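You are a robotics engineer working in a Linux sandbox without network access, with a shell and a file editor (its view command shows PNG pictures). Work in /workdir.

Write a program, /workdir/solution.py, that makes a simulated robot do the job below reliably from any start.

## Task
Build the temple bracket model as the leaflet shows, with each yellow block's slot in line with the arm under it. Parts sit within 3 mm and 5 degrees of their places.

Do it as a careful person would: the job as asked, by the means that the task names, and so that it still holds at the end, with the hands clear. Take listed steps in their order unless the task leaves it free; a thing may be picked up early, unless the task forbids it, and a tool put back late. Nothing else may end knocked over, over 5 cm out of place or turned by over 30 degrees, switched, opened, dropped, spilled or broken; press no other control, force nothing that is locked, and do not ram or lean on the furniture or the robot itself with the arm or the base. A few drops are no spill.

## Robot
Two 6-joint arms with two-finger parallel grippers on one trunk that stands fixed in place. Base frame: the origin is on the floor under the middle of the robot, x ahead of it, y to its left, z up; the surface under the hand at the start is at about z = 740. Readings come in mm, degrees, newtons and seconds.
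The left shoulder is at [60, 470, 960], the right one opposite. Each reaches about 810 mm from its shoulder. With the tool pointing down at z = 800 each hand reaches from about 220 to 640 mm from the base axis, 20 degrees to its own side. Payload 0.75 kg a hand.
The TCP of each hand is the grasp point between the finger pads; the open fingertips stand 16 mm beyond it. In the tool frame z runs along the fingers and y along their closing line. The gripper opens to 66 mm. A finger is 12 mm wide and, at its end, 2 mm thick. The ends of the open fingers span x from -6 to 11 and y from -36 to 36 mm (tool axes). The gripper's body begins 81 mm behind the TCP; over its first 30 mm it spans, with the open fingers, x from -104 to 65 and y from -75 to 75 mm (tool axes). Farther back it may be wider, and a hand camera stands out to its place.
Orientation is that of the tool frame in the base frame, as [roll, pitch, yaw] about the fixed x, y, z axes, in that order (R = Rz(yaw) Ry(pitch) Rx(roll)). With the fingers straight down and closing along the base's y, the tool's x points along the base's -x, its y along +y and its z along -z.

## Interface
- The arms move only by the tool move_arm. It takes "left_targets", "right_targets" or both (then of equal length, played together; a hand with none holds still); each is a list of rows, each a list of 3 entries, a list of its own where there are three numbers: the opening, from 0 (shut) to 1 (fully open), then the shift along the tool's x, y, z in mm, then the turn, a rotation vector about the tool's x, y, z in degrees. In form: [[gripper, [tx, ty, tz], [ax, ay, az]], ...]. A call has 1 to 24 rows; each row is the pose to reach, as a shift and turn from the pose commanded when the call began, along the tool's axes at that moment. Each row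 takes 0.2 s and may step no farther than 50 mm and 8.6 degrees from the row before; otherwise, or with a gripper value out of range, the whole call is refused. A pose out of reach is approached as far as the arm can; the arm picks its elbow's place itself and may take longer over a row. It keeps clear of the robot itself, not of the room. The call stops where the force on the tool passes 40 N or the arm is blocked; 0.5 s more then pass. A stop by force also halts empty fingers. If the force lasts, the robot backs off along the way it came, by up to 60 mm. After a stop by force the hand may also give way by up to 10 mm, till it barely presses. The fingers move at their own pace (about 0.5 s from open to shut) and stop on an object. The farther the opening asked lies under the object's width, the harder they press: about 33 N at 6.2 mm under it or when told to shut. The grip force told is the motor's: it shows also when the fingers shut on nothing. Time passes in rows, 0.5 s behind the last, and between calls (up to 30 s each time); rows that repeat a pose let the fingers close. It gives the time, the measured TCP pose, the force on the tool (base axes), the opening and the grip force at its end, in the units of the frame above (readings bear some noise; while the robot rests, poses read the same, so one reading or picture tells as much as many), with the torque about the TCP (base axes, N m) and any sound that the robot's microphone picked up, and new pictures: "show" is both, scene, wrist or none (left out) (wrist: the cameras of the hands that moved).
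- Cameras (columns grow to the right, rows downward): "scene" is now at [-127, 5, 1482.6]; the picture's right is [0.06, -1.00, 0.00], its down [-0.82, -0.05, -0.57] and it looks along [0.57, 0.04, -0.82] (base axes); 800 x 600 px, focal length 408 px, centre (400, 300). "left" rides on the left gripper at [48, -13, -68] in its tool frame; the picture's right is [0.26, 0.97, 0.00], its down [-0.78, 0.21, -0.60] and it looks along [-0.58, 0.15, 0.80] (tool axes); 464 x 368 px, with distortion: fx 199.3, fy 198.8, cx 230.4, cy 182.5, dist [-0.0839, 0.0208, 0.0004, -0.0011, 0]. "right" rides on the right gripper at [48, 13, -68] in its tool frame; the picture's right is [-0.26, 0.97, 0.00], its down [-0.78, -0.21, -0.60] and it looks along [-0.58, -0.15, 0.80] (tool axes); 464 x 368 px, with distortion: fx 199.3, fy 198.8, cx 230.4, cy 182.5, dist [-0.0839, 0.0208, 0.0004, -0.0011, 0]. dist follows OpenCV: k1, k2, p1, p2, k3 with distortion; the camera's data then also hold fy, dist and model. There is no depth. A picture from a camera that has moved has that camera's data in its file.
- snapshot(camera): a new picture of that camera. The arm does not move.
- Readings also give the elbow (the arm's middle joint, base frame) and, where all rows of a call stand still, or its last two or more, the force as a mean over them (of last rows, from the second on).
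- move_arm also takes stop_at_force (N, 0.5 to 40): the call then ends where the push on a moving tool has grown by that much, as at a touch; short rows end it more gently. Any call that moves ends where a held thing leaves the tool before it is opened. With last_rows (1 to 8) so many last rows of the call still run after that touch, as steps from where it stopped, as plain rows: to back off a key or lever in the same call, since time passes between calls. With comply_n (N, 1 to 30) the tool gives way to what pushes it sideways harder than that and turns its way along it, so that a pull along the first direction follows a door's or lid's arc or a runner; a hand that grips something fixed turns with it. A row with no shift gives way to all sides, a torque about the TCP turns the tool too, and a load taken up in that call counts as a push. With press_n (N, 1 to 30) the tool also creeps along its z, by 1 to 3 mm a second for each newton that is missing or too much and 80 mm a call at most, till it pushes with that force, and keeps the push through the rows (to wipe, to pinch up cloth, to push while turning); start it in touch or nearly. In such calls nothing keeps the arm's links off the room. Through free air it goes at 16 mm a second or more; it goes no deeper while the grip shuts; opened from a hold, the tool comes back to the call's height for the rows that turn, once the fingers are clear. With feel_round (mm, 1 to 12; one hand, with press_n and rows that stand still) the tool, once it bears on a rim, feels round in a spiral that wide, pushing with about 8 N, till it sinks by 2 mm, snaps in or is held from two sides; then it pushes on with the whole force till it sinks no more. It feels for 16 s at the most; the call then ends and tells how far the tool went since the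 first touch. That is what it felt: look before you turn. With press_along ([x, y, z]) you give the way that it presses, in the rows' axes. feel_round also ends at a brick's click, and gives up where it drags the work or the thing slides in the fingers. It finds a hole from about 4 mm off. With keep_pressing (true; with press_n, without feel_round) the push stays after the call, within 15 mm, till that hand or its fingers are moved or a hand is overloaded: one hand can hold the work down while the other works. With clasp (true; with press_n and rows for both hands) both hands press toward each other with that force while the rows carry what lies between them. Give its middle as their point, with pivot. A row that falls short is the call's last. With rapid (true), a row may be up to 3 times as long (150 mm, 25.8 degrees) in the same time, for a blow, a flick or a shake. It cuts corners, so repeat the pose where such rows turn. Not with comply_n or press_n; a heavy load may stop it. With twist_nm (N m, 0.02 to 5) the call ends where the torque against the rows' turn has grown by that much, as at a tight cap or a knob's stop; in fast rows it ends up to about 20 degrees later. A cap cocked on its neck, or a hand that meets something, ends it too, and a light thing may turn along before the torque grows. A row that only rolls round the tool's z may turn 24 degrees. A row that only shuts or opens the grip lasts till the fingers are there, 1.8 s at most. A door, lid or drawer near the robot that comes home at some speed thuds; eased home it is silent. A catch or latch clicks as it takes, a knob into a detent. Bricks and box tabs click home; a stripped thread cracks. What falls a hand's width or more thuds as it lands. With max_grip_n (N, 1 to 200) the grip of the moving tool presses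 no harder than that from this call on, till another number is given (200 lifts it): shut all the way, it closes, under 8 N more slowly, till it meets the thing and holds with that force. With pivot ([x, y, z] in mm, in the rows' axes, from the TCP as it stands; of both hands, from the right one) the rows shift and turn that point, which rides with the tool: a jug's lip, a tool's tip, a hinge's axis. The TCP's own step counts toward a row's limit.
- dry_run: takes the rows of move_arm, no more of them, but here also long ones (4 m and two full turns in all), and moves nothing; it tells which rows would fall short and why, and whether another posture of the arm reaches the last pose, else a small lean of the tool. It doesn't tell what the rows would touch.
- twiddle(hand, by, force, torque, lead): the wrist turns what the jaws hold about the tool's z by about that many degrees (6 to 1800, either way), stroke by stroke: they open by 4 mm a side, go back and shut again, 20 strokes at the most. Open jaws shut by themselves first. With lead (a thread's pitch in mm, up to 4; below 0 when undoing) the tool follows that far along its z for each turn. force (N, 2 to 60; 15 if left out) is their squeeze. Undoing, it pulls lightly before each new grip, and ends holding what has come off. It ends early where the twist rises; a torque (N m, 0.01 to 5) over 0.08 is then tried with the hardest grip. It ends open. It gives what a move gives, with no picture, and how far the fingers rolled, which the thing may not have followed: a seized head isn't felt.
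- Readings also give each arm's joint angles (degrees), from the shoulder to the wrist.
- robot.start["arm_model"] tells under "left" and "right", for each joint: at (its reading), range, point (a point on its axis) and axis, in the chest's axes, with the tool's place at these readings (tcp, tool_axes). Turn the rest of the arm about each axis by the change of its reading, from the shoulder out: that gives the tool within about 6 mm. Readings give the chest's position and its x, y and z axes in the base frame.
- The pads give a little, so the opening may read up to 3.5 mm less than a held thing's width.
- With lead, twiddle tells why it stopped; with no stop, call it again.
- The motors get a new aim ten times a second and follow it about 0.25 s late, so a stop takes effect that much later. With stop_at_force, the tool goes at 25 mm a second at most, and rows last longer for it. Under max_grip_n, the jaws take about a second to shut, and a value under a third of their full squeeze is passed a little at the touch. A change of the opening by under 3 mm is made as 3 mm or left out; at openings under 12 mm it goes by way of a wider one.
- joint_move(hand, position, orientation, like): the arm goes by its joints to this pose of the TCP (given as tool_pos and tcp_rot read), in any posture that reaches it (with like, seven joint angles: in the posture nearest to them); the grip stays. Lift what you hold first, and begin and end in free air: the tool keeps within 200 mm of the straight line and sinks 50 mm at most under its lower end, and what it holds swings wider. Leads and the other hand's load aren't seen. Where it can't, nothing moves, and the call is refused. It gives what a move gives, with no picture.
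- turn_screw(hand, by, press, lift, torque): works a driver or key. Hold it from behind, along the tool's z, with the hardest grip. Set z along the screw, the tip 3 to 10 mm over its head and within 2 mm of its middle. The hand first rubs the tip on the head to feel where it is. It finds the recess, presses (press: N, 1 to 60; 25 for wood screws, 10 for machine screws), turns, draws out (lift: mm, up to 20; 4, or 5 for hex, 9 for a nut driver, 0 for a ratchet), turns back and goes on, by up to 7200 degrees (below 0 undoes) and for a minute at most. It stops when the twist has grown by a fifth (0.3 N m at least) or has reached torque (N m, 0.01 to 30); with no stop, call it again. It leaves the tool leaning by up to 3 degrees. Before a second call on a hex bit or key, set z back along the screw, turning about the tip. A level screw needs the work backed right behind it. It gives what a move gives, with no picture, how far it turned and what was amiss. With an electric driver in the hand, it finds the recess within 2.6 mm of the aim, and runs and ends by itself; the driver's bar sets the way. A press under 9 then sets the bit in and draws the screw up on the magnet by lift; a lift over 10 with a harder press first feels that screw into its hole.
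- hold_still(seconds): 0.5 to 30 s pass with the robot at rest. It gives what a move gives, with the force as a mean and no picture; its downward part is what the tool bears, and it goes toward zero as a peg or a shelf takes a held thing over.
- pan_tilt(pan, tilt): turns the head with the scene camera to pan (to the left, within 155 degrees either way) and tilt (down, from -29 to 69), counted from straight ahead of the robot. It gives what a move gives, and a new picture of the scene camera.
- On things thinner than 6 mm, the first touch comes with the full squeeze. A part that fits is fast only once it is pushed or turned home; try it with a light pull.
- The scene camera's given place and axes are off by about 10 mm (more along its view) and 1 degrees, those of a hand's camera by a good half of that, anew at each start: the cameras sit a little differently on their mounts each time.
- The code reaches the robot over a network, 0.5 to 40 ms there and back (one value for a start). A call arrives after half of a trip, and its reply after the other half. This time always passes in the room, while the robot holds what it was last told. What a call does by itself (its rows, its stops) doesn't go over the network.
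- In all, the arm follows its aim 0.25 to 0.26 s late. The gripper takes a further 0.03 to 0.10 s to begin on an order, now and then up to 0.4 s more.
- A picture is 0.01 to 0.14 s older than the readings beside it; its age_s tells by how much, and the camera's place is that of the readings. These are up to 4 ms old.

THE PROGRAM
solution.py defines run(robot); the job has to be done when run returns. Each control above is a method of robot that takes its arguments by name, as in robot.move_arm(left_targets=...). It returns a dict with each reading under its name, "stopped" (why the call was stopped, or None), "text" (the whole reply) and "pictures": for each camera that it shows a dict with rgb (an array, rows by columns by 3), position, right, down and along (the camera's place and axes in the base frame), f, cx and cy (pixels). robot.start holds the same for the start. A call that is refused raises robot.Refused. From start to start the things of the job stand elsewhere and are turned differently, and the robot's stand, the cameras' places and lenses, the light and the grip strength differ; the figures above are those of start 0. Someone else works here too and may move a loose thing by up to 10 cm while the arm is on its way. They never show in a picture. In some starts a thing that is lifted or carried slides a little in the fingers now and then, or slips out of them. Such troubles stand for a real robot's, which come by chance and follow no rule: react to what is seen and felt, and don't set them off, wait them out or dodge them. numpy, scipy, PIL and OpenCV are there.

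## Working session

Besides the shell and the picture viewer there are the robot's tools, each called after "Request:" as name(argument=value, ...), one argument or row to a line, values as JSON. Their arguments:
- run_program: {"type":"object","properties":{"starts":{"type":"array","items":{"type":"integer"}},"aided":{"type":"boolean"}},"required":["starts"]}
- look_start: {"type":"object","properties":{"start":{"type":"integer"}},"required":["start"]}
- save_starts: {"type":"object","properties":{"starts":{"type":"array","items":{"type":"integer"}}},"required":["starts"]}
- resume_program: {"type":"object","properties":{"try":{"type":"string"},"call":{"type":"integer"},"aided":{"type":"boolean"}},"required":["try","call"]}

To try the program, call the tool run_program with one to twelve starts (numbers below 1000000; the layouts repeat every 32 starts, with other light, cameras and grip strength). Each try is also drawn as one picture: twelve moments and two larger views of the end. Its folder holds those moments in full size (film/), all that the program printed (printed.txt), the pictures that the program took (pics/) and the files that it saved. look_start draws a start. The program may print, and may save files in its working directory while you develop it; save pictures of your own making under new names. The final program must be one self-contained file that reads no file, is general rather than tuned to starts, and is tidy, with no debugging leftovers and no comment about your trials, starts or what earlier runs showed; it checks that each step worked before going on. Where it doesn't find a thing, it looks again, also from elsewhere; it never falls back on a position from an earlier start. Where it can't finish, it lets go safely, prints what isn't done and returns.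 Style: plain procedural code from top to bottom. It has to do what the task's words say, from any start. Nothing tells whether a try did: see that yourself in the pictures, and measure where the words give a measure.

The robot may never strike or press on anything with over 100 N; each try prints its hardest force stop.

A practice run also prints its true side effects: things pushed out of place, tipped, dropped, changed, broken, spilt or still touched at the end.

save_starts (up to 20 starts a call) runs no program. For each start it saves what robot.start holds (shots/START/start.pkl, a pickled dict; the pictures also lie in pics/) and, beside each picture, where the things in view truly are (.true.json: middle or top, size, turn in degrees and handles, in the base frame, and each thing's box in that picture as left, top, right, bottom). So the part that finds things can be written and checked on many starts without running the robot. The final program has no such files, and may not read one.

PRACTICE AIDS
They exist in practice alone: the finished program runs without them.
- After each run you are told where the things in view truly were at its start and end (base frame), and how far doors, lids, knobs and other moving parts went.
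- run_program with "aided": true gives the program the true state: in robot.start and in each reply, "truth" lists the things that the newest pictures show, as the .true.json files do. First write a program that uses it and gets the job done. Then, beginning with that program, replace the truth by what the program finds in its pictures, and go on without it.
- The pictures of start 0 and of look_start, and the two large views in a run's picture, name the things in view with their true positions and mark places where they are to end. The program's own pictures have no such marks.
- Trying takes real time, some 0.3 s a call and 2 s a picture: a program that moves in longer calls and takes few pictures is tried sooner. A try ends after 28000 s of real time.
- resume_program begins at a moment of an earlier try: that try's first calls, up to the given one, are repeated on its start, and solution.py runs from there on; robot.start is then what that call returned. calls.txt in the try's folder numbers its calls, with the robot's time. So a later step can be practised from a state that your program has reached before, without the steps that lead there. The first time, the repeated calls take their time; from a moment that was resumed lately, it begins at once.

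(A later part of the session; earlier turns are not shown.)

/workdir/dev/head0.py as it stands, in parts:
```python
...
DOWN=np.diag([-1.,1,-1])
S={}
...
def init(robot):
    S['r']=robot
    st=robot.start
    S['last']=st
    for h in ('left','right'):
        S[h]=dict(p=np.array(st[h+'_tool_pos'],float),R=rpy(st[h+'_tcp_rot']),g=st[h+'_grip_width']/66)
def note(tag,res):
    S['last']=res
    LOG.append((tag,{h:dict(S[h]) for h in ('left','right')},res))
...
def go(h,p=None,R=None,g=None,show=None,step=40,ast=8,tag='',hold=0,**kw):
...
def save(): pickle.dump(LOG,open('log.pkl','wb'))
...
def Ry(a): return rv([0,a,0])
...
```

```bash
cd /workdir; ls runs/003_start0 runs/003_start0/*/; head -c 5000 runs/003_start0/printed.txt | cut -c1-700; cat runs/003_start0/calls.txt | cut -c1-200 | head
```

```text
runs/003_start0:
calls.txt
film
film.png
log.pkl
pics
printed.txt
solution.py

runs/003_start0/film/:
00_0s.png
01_5s.png
02_5s.png
03_7s.png
04_12s.png
05_12s.png
06_18s.png
07_18s.png
08_23s.png
09_29s.png
10_29s.png
11_34s.png

runs/003_start0/pics/:
000_left.json
000_left.png
000_right.json
000_right.png
000_scene.json
000_scene.png
003_scene.json
003_scene.png
004_scene.json
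004_scene.png
005_left.json
005_left.png
006_left.json
006_left.png
007_left.json
007_left.png
008_left.json
008_left.png
010_left.json
010_left.png
011_left.json
011_left.png
012_left.json
012_left.png
013_left.json
013_left.png
016_left.json
016_left.png
018_left.json
018_left.png
021_left.json
021_left.png
024_right.json
024_right.png
026_right.json
026_right.png
029_right.json
029_right.png
['Refused', 'start']
[{'name': 'red column', 'centre': [370.0, -95.0, 789.0], 'size': [34.0, 36.0, 88.0], 'yaw': -90.0, 'tilt': 0, 'foot_top_z': [745.0, 833.0]}, {'name': 'capital block', 'centre': [401.0, -238.0, 754.0], 'size': [48.0, 48.0, 29.0], 'yaw': -98.0, 'tilt': 0, 'foot_top_z': [740.0, 769.0]}, {'name': 'short blue arm', 'centre': [310.0, 70.0, 753.0], 'size': [104.0, 16.0, 26.0], 'yaw': -85.0, 'tilt': 0, 'foot_top_z': [740.0, 766.0]}, {'name': 'short green arm', 'centre': [320.0, 279.0, 753.0], 'size': [104.0, 16.0, 26.0], 'yaw': -75.0, 'tilt': 0, 'foot_top_z': [740.0, 766.0]}, {'name': 'bearing block', 'centre': [418.0, -5.0, 749.0], 'size': [28.0, 28.0, 18.0], 'yaw': -80.0, 'tilt': 0, 'foot_top_z': 
 left cmd [ 300.  450. 1000.] err [ 4.1 -0.3  1.7] [-0.8 -0.2  0.2] F [5.6, -0.7, 2.2] w 66.0 None t 1.9
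 right cmd [ 300. -400. 1000.] err [1.4 2.6 0.7] [ 0.4  0.2 -0.2] F [4.0, 2.2, 1.8] w 66.0 None t 4.1
clock: 4.1
left_tool_pos: [303.6, 449.6, 1001.7]
left_tcp_rot: [-179.1, 0.1, 180.0]
left_ft_force: [4.2, -1.2, 1.3]
left_ft_torque: [0.02, -0.08, 0.09]
left_grip_width: 66.0
left_finger_force: 0.3
left_joint angles: [4.1, -20.6, 0.0, 122.2, 0.9, 78.3, 3.9]
left_elbow: [9.9, 474.0, 1262.0]
right_tool_pos: [301.4, -397.4, 1000.7]
right_tcp_rot: [179.6, -0.2, 179.8]
right_ft_force: [4.0, 2.2, 1.8]
right_ft_torque: [-0.08, 0.09, -0.06]
right_grip_width: 66.0
right_finger_force: 0.1
right_joint angles: [16.5, -18.9, 0.0, 120.9, 0.4, 78.1, 16.5]
right_elbow: [21.1, -482.1, 1263.0]
right joints allow a turn about the tool's z of: [160.0, -190.0]
chest position: [0.2, -0.1, 960.0]
chest axes: [[1.0, 0.0, 0.0], [0.0, 1.0, 0.0], [0.0, 0.0, 1.0]]
head pan, tilt: [3.6, 55.5]
clock: 5.3
left_tool_pos: [303.6, 449.6, 1001.7]
left_tcp_rot: [-179.1, 0.1, 180.0]
left_ft_force: [4.7, -2.6, 1.4]
left_ft_torque: [0.0, -0.07, 0.08]
left_grip_width: 66.0
left_finger_force: 0.0
left_joint angles: [4.1, -20.6, 0.0, 122.2, 0.9, 78.3, 3.9]
left_elbow: [9.9, 474.0, 1262.0]
right_tool_pos: [301.2, -397.8, 1000.7]
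right_tcp_rot: [179.4, -0.2, 179.9]
right_ft_force: [4.2, 1.5, 1.6]
right_ft_torque: [-0.04, 0.07, -0.09]
right_grip_width: 66.0
right_finger_force: 0.0
right_joint angles: [16.1, -19.0, 0.0, 121.0, 0.6, 78.1, 16.0]
right_elbow: [20.0, -481.1, 1263.0]
chest position: [0.2, -0.1, 960.0]
chest axes: [[1.0, 0.0, 0.0], [0.0, 1.0, 0.0], [0.0, 0.0, 1.0]]
head pan, tilt: [14.9, 36.1]
leaf left cmd [600. 310. 930.] err [-5.3  3.2 -2.9] [-0.2  0.9  0. ] F [-7.6, 3.5, -0.2] w 66.0 None t 8.9
leaf left cmd [600. 310. 850.] err [0.8 0.9 6.1] [-0.6 -0.3  0.1] F [2.0, 0.6, 2.7] w 66.0 None t 9.8
leaf left cmd [600. 230. 930.] err [ -5.9   0.9 -12.8] [ 0.5  1.2 -0.3] F [-1.9, 2.0, -3.3] w 66.0 None t 10.9
leaf left cmd [600. 230. 850.] err [-0.2 -2.2  4.9] [-0.5 -0.3  0.1] F [2.6, -0.3, 2.9] w 66.0 None t 11.9
leaf left cmd [600. 150. 930.] err [-1.3  0.6 -0.8] [-0.1  0.2  0. ] F [-10.1, 7.4, -0.5] w 66.0 None t 13.0
leaf left cmd [600. 150. 850.] err [ 2.4 -2.7  6.9] [-0.4 -0.2 -0.1] F [2.4, -1.2, 2.0] w 66.0 None t 13.9
base left cmd [480.  60. 900.] err [ 0.5 -1.5  1.9] [ 0.3 -0.4 -0.1] F [-6.7, 6.6, 0.2] w 66.0 None t 15.4
base left cmd [480.  60. 820.] err [-2.  -1.4 -4.6] [ 0.4  0.3 -0.2] F [8.8, -8.5, -0.4] w 66.0 None t 16.4
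arm left cmd [400. 232. 900.] err [ 3.1 -2.  -4. ] [ 0.1  0.4 -0. ] F [6.2, -5.4, -0.2] w 66.0 None t 18.1
arm left cmd [387
1 1.9 s move_arm
2 4.1 s move_arm
3 5.3 s pan_tilt
4 6.5 s pan_tilt
5 8.9 s move_arm
6 9.8 s move_arm
7 10.9 s move_arm
8 11.9 s move_arm
9 13.0 s move_arm
10 13.9 s move_arm
```

View /workdir/runs/003_start0/film.png

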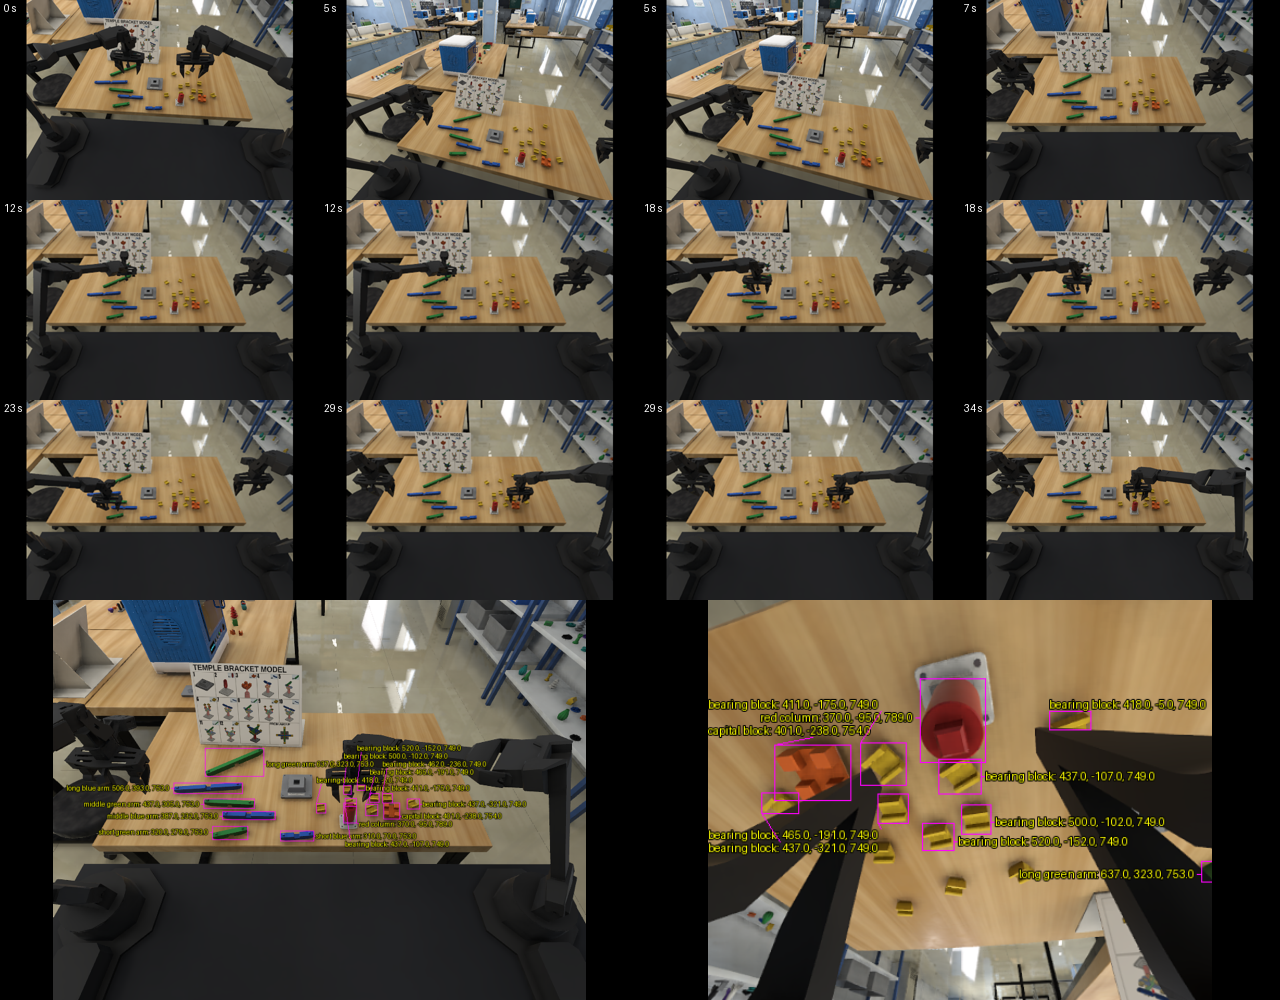

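```bash
cd /workdir; cat > dev/mont.py <<'EOF'
import sys
from PIL import Image, ImageDraw
def mont(files,out,cols=3,scale=1.0,rot=True,crop=None):
    ims=[]
    for f in files:
        im=Image.open(f).convert('RGB') if isinstance(f,str) else Image.fromarray(f)
        if crop: im=im.crop(crop)
        if rot: im=im.rotate(180)
        im=im.resize((int(im.width*scale),int(im.height*scale)),Image.BICUBIC)
        if isinstance(f,str): ImageDraw.Draw(im).text((2,2),f.split('/')[-1],fill=(0,255,255))
        ims.append(im)
    w=max(i.width for i in ims);h=max(i.height for i in ims)
    W=Image.new('RGB',(w*cols,h*((len(ims)+cols-1)//cols)))
    for i,im in enumerate(ims): W.paste(im,((i%cols)*w,(i//cols)*h))
    W.save(out)
if __name__=='__main__':
    mont(sys.argv[5:],sys.argv[1],int(sys.argv[2]),float(sys.argv[3]),int(sys.argv[4]))
EOF
P=runs/003_start0/pics; python3 dev/mont.py pics/a.png 2 1.6 1 $P/005_left.png $P/007_left.png $P/008_left.png $P/010_left.png
python3 dev/mont.py pics/b.png 3 1.3 1 $P/012_left.png $P/013_left.png $P/016_left.png $P/018_left.png $P/021_left.png $P/024_right.png $P/026_right.png $P/029_right.png
```

```text
(no output)
```

View /workdir/pics/a.png

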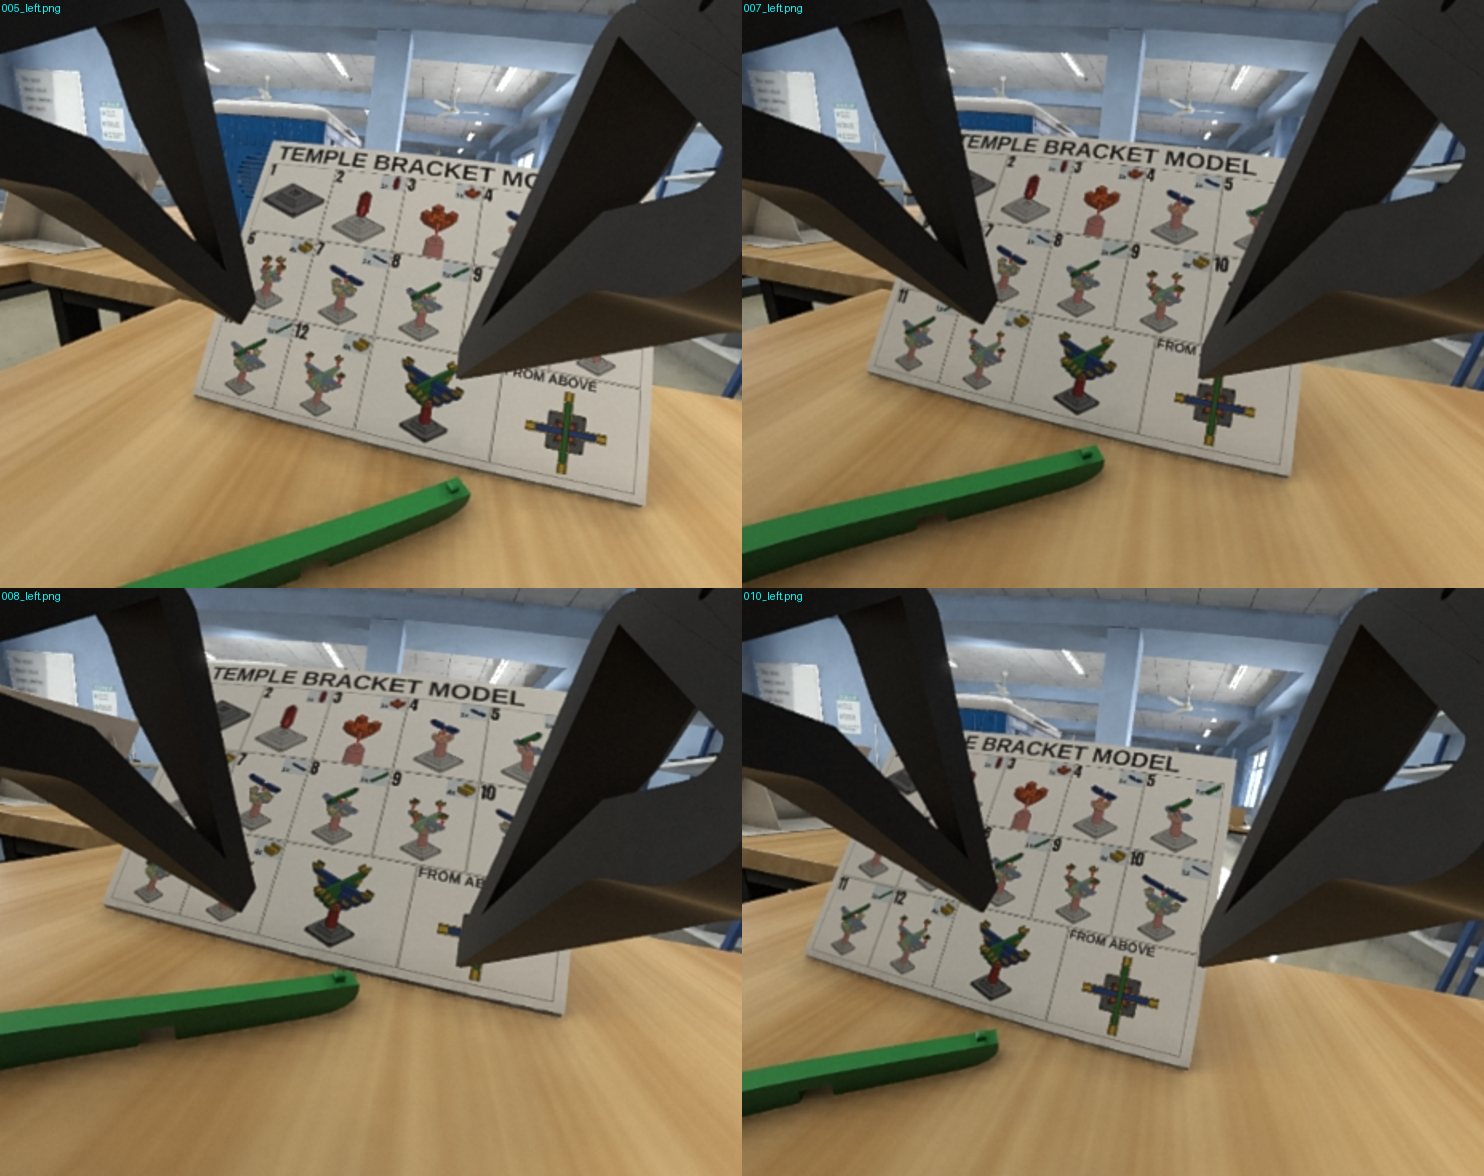

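View /workdir/pics/b.png

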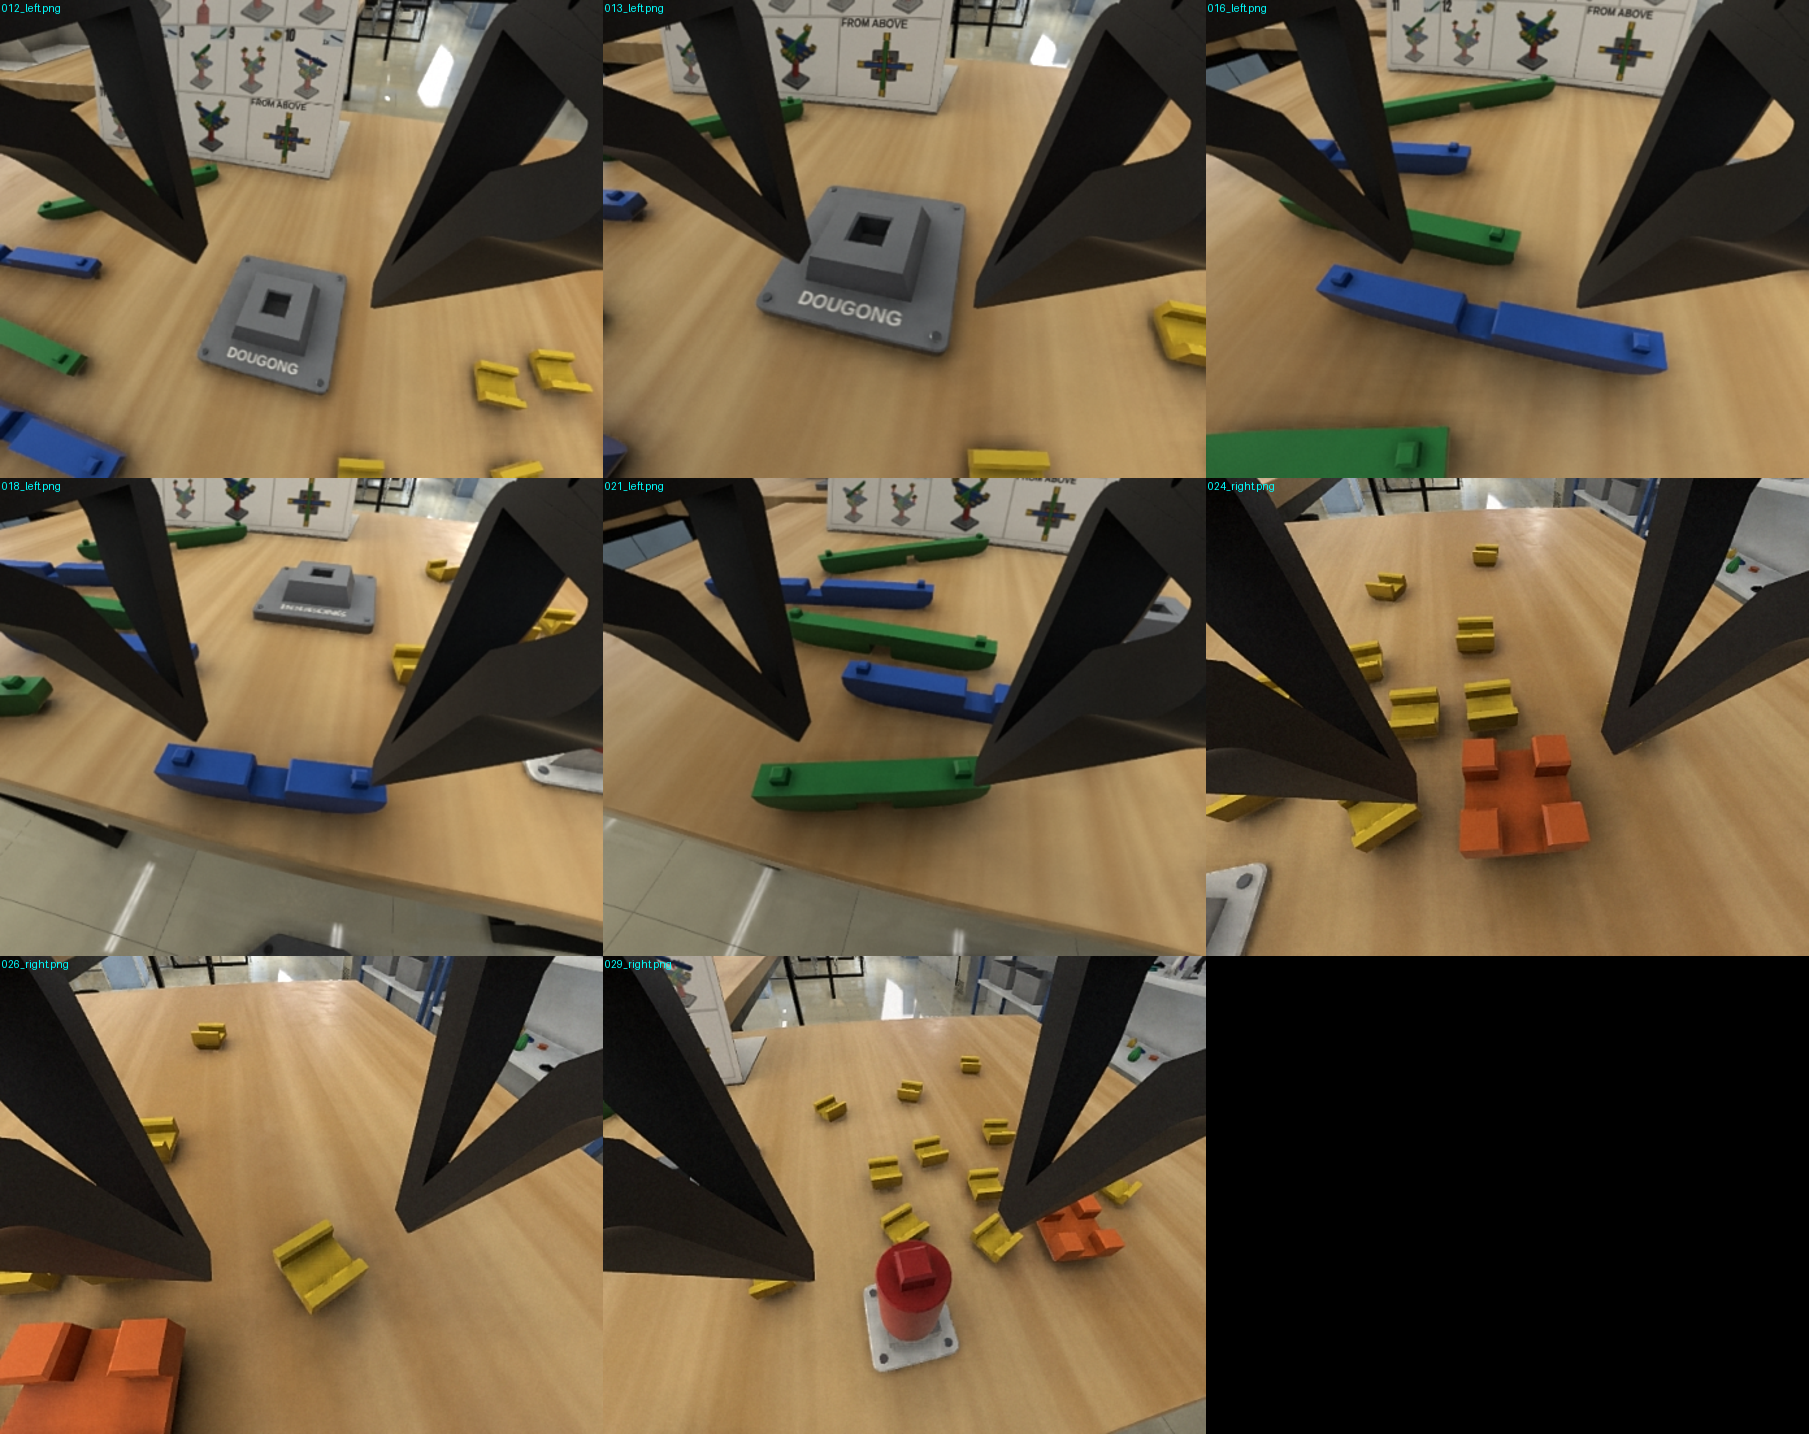

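```bash
cd /workdir; cat > dev/t1.py <<'EOF'
import json,pickle,numpy as np,cv2
from PIL import Image
def top(p,z=750,x0=150,x1=850,y0=-600,y1=600,s=0.5):
    xs=np.arange(x1,x0,-1/s); ys=np.arange(y1,y0,-1/s)
    X,Y=np.meshgrid(xs,ys,indexing='ij')
    P=np.stack([X,Y,0*X+z],-1)-p['position']
    w=P@p['along']
    return cv2.remap(p['rgb'],(P@p['right']/w*p['f']+p['cx']).astype('f4'),(P@p['down']/w*p['f']+p['cy']).astype('f4'),cv2.INTER_CUBIC)
ims=[]
for s in range(20):
    T={}
    for c in ['scene','left','right']:
        for t in json.load(open(f'shots/{s}/pics/000_{c}.true.json'))['things']:
            T[(t['name'],tuple(t['centre']))]=t
    d=pickle.load(open(f'shots/{s}/start.pkl','rb'))
    col=[t for t in T.values() if t['name']=='red column'][0]
    B=np.array([t['centre'][:2]+[t['yaw']] for t in T.values() if t['name']=='bearing block'])
    A=np.array([t['centre'][:2]+[t['yaw']] for t in T.values() if 'arm' in t['name']])
    print(s,col['centre'],col['yaw'],'blocks',B.min(0),B.max(0),'arms',A.min(0),A.max(0), set(t['tilt'] for t in T.values()))
    im=top(d['pictures']['scene'],s=0.38)
    c=col['centre']
    cv2.circle(im,(int((600-c[1]-155)*.38),int((850-c[0]-130)*.38)),2,(255,0,255),-1)
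    cv2.putText(im,str(s),(5,20),0,0.7,(0,255,255),2)
    ims.append(im)
Image.fromarray(np.vstack([np.hstack(ims[i:i+4]) for i in range(0,20,4)])).save('pics/a.png')
EOF
python3 dev/t1.py
```

```text
0 [370.0, -95.0, 789.0] -90.0 blocks [ 411. -321.  -95.] [520.  -5. -65.] arms [310.  70. -93.] [637. 393. -55.] {0}
1 [320.0, -145.0, 789.0] -90.0 blocks [ 381. -361. -115.] [603. -94. -58.] arms [ 341.   28. -104.] [530. 315. -75.] {0}
2 [320.0, -245.0, 789.0] -90.0 blocks [ 324. -456. -109.] [ 596. -222.  -65.] arms [ 260.   18. -102.] [537. 232. -84.] {0}
3 [370.0, -95.0, 789.0] -90.0 blocks [ 385. -327. -115.] [636. -35. -77.] arms [340. 167. -99.] [559. 358. -87.] {0}
4 [370.0, -95.0, 789.0] -90.0 blocks [ 389. -308. -126.] [633. -20. -57.] arms [345.  28. -94.] [538. 396. -78.] {0}
5 [320.0, -145.0, 789.0] -90.0 blocks [ 362. -359. -122.] [590. -15. -53.] arms [ 260.   41. -103.] [512. 340. -90.] {0}
6 [370.0, -95.0, 789.0] -90.0 blocks [ 412. -290. -114.] [644. -26. -62.] arms [ 327.  111. -102.] [628. 389. -58.] {0}
7 [320.0, -145.0, 789.0] -90.0 blocks [ 294. -302. -125.] [600. -78. -70.] arms [ 259.   24. -116.] [540. 292. -81.] {0}
8 [320.0, -245.0, 789.0] -90.0 blocks [ 351. -391. -124.] [ 594. -183.  -55.] arms [ 284.  -87. -111.] [545. 223. -64.] {0}
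9 [370.0, -95.0, 789.0] -90.0 blocks [ 348. -284. -119.] [609.   8. -55.] arms [345. 143. -94.] [550. 331. -79.] {0}
10 [370.0, -95.0, 789.0] -90.0 blocks [ 406. -315.  -96.] [649. -72. -69.] arms [321.   8. -93.] [544. 373. -82.] {0}
11 [320.0, -245.0, 789.0] -90.0 blocks [ 354. -435. -117.] [ 599. -189.  -52.] arms [ 294. -109.  -95.] [513. 237. -80.] {0}
12 [370.0, -95.0, 789.0] -90.0 blocks [ 327. -260. -118.] [580. -13. -71.] arms [356. 121. -95.] [570. 374. -79.] {0}
13 [320.0, -345.0, 789.0] -90.0 blocks [ 329. -525. -123.] [ 597. -260.  -63.] arms [ 299. -144. -122.] [576. 107. -84.] {0}
14 [320.0, -245.0, 789.0] -90.0 blocks [ 332. -466. -125.] [ 540. -119.  -65.] arms [266. -81. -96.] [531. 225. -72.] {0}
15 [320.0, -145.0, 789.0] -90.0 blocks [ 283. -321. -127.] [595. -57. -62.] arms [294. -34. -99.] [513. 303. -84.] {0}
16 [320.0, -145.0, 789.0] -90.0 blocks [ 378. -348. -113.] [ 594. -101.  -55.] arms [286.  85. -97.] [523. 318. -78.] {0}
17 [320.0, -145.0, 789.0] -90.0 blocks [ 275. -372. -109.] [581. -72. -65.] arms [ 275.   -1. -125.] [518. 265. -85.] {0}
18 [320.0, -145.0, 789.0] -90.0 blocks [ 368. -327. -120.] [589. -67. -63.] arms [ 286.   45. -112.] [603. 291. -84.] {0}
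19 [370.0, -95.0, 789.0] -90.0 blocks [ 395. -331. -124.] [652.   6. -71.] arms [ 319.  189. -118.] [570. 383. -87.] {0}
```

View /workdir/pics/a.png

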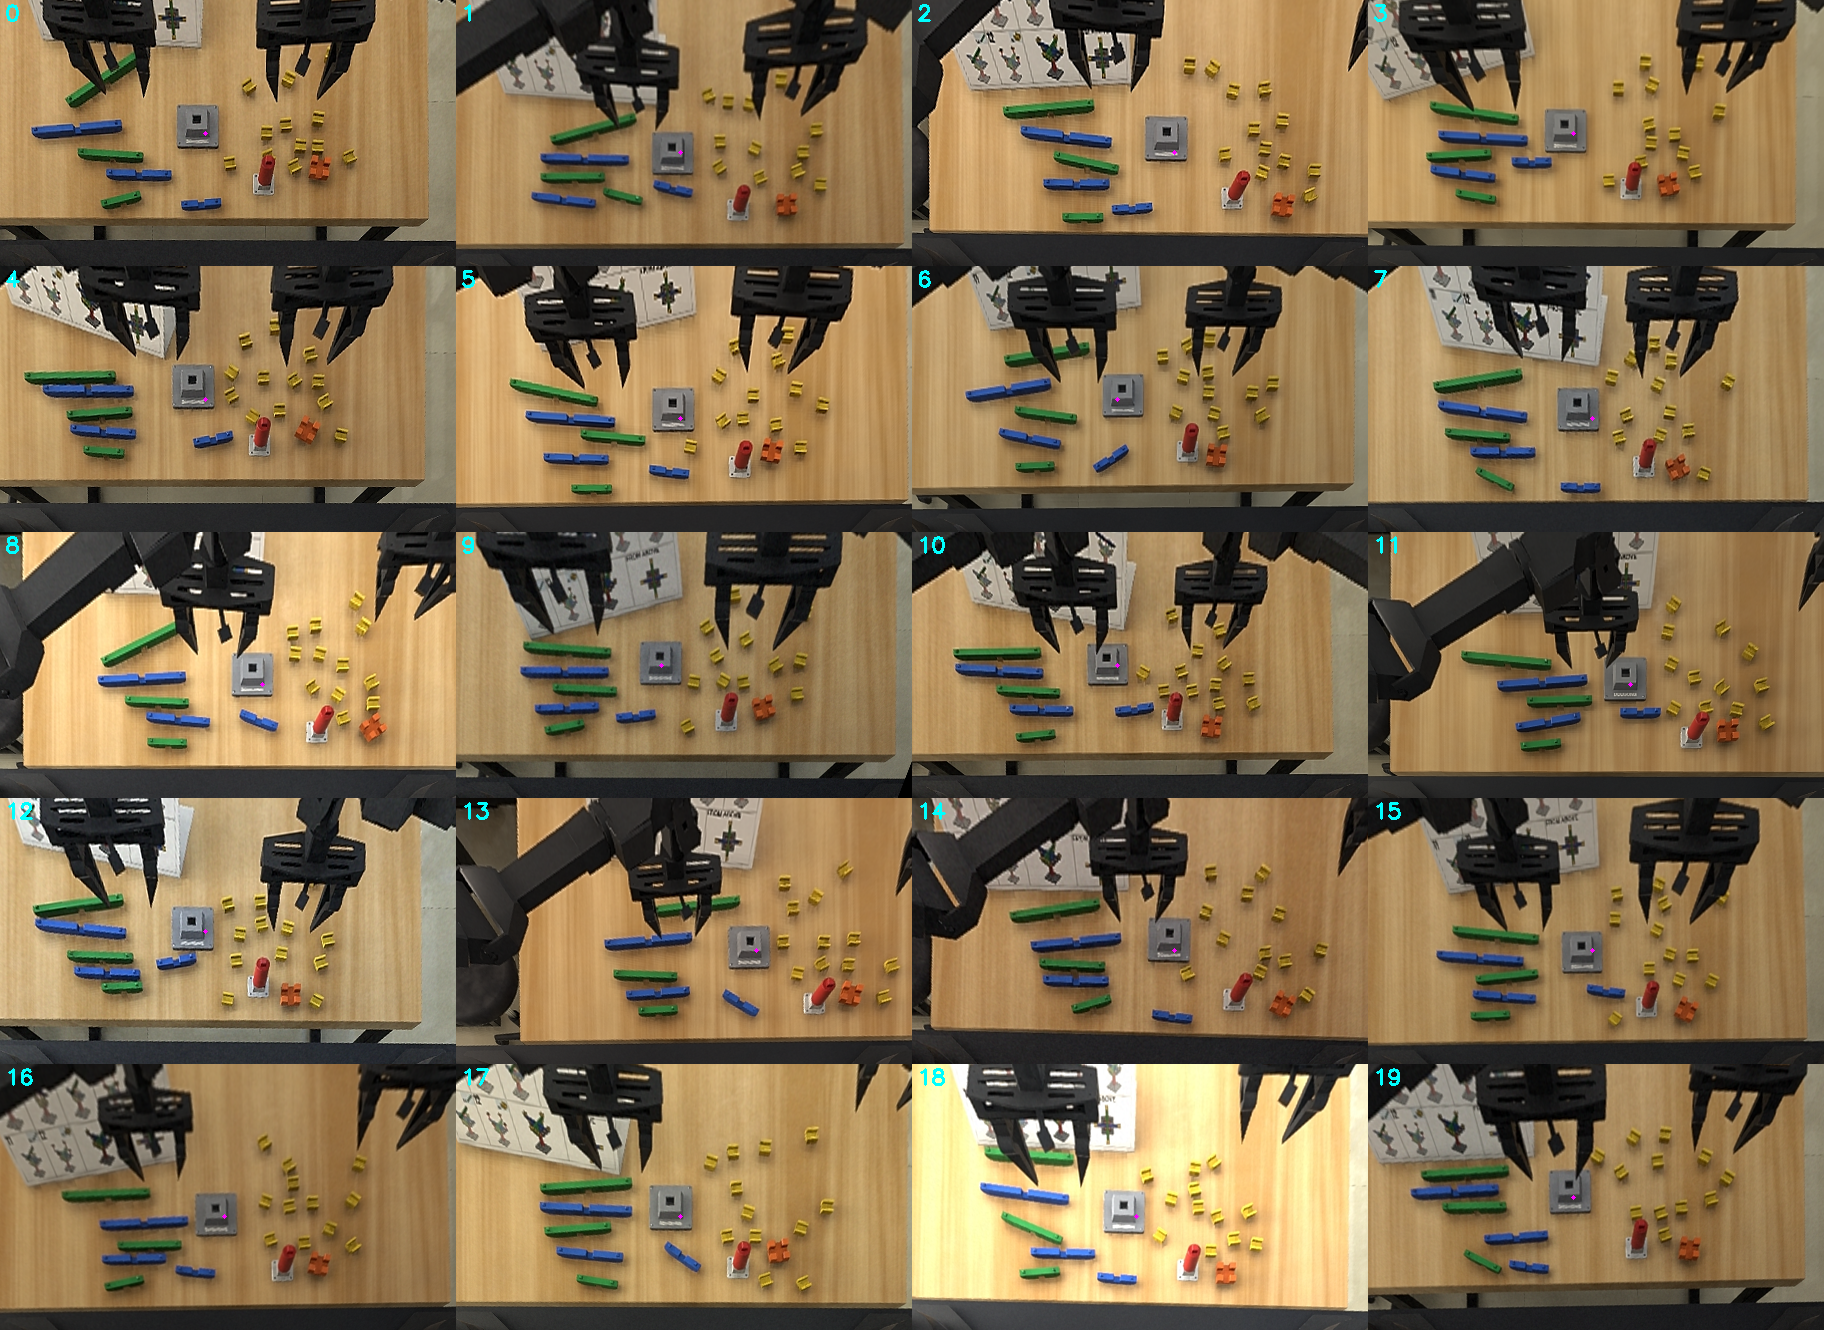

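```bash
cd /workdir; cat dev/head0.py > solution.py; cat >> solution.py <<'EOF'
def run(robot):
    init(robot)
    import builtins,io,contextlib
    go('right',[300,-400,1000],DOWN)
    P=np.array([450.,60,900]); R=Ry(-20)@DOWN
    r=robot.joint_move(hand='left',position=P.tolist(),orientation=Rot.from_matrix(R).as_euler('xyz',degrees=True).tolist())
    S['left'].update(p=P.copy(),R=R); note('jm',r); print(r['text'])
    print(robot.dry_run(left_targets=[[1,[-k*20,0,0],[0,0,0]] for k in range(1,10)])['text'])
    with contextlib.redirect_stdout(io.StringIO()):
        for i in range(4): note('hold',robot.hold_still(seconds=1))
        for ax in range(3):
            e=np.eye(3)[ax]
            for t in list(range(2,17,2))+list(range(14,-17,-2))+list(range(-14,1,2)):
                go('left',P+e*t,R,tag='sweep%d'%ax,hold=2)
        for ax in range(3):
            e=np.eye(3)[ax]
            for t in (.5,1,1.5,2,2.5,3,2.5,2,1.5,1,.5,0,-.5,-1,-2,-1,0):
                go('left',P,rv(e*t)@R,tag='rot%d'%ax,hold=2)
        for dz in (30,0,-30,0):
            go('left',P+[0,0,dz],R,tag='step')
            for i in range(3): note('hold',robot.hold_still(seconds=.5))
            note('hold',robot.hold_still(seconds=5))
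    save()
EOF
cat > dev/kin.py <<'EOF'
import numpy as np
from scipy.spatial.transform import Rotation as Rot
def rpy(a): return Rot.from_euler('xyz',a,degrees=True).as_matrix()
def rv(v): return Rot.from_rotvec(v,degrees=True).as_matrix()
def torv(R): return Rot.from_matrix(R).as_rotvec(degrees=True)
def fk(m,q):
    R=np.eye(3);t=np.zeros(3);J=[]
    for k,i in enumerate((0,1,3,4,5,6)):
        a=R@np.array(m['axis'][i]);a/=np.linalg.norm(a);p=R@np.array(m['point'][i])+t
        J.append((a,p))
        D=rv(a*(q[k]-m['at'][i]));R=D@R;t=D@(t-p)+p
    tcp=R@np.array(m['tcp'])+t
    T=R@Rot.from_matrix(np.array(m['tool_axes']).T).as_matrix()
    Jm=np.array([np.r_[np.cross(a,tcp-p)*np.pi/180,a] for a,p in J]).T
    return tcp+[0,0,960],T,Jm
def ik(m,p,R,q):
    q=np.array(q,float)
    for _ in range(30):
        a,T,J=fk(m,q);e=np.r_[p-a,torv(R@T.T)]
        d=np.linalg.solve(J,e);q+=d/max(1,abs(d).max()/10)
        if abs(d).max()<1e-5:break
    return q
def q6(r,h): return np.array(r[h+'_joint angles'])[[0,1,3,4,5,6]]
EOF
```

```text
(no output)
```

Request:
run_program(
  starts=[0],
)

```text
start 0: the program ran to its end; ended at 211 s after 174 calls; force stops 0; side effects: none; picture: runs/004_start0/film.png
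truly, at the start (base frame, mm): red column middle [370.0, -95.0, 789.0], turned -90.0 degrees; capital block middle [401.0, -238.0, 754.0], turned -98.0 degrees; short blue arm middle [310.0, 70.0, 753.0], turned -85.0 degrees; short green arm middle [320.0, 279.0, 753.0], turned -75.0 degrees; bearing block middle [418.0, -5.0, 749.0], turned -80.0 degrees; bearing block middle [411.0, -175.0, 749.0], turned -65.0 degrees; bearing block middle [465.0, -191.0, 749.0], turned -95.0 degrees; bearing block middle [462.0, -236.0, 749.0], turned -92.0 degrees; middle blue arm middle [387.0, 232.0, 753.0], turned -91.0 degrees; middle green arm middle [437.0, 305.0, 753.0], turned -93.0 degrees; bearing block middle [500.0, -102.0, 749.0], turned -91.0 degrees; bearing block middle [520.0, -152.0, 749.0], turned -84.0 degrees; bearing block middle [437.0, -107.0, 749.0], turned -66.0 degrees; bearing block middle [437.0, -321.0, 749.0], turned -68.0 degrees; long blue arm middle [506.0, 393.0, 753.0], turned -85.0 degrees; long green arm middle [637.0, 323.0, 753.0], turned -55.0 degrees
truly, at the end (base frame, mm): red column middle [370.0, -95.0, 789.0], turned -90.0 degrees; capital block middle [401.0, -238.0, 754.0], turned -98.0 degrees; short blue arm middle [310.0, 70.0, 753.0], turned -85.0 degrees; short green arm middle [320.0, 279.0, 753.0], turned -75.0 degrees; bearing block middle [418.0, -5.0, 749.0], turned -80.0 degrees; bearing block middle [411.0, -175.0, 749.0], turned -65.0 degrees; bearing block middle [465.0, -191.0, 749.0], turned -95.0 degrees; bearing block middle [462.0, -236.0, 749.0], turned -92.0 degrees; middle blue arm middle [387.0, 232.0, 753.0], turned -91.0 degrees; middle green arm middle [437.0, 305.0, 753.0], turned -93.0 degrees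; bearing block middle [500.0, -102.0, 749.0], turned -91.0 degrees; bearing block middle [520.0, -152.0, 749.0], turned -84.0 degrees; bearing block middle [437.0, -107.0, 749.0], turned -66.0 degrees; bearing block middle [437.0, -321.0, 749.0], turned -68.0 degrees; long blue arm middle [506.0, 393.0, 753.0], turned -85.0 degrees; long green arm middle [637.0, 323.0, 753.0], turned -55.0 degrees
 right cmd [ 300. -400. 1000.] err [1.7 2.7 1.3] [ 0.8 -0.  -0.2] F [5.1, 1.5, 1.9] w 66.0 None t 2.1
clock: 3.4
left_tool_pos: [444.5, 65.1, 887.8]
left_tcp_rot: [178.4, 18.3, 179.0]
left_ft_force: [-6.8, 9.0, 0.1]
left_ft_torque: [0.03, 0.1, -0.05]
left_grip_width: 66.0
left_finger_force: 0.3
left_joint angles: [51.8, 38.1, 0.0, 67.7, -16.8, 64.6, 57.1]
left_elbow: [202.9, 288.0, 1159.0]
right_tool_pos: [301.2, -397.3, 1001.1]
right_tcp_rot: [179.1, 0.0, 179.8]
right_ft_force: [4.2, 1.4, 0.4]
right_ft_torque: [-0.11, 0.07, -0.06]
right_grip_width: 66.0
right_finger_force: 0.1
right_joint angles: [16.1, -19.2, 0.0, 121.1, 0.9, 77.9, 16.0]
right_elbow: [19.1, -482.0, 1262.9]
chest position: [0.2, -0.1, 960.0]
chest axes: [[1.0, 0.0, 0.0], [0.0, 1.0, 0.0], [0.0, 0.0, 1.0]]
head pan, tilt: [3.6, 55.5]
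left hand would fall short: row 6, 7, 8, 9 (row 6: the arm is stretched; short by 18.0 mm and 0.0 degrees; no clear posture reaches the last pose from here)
```

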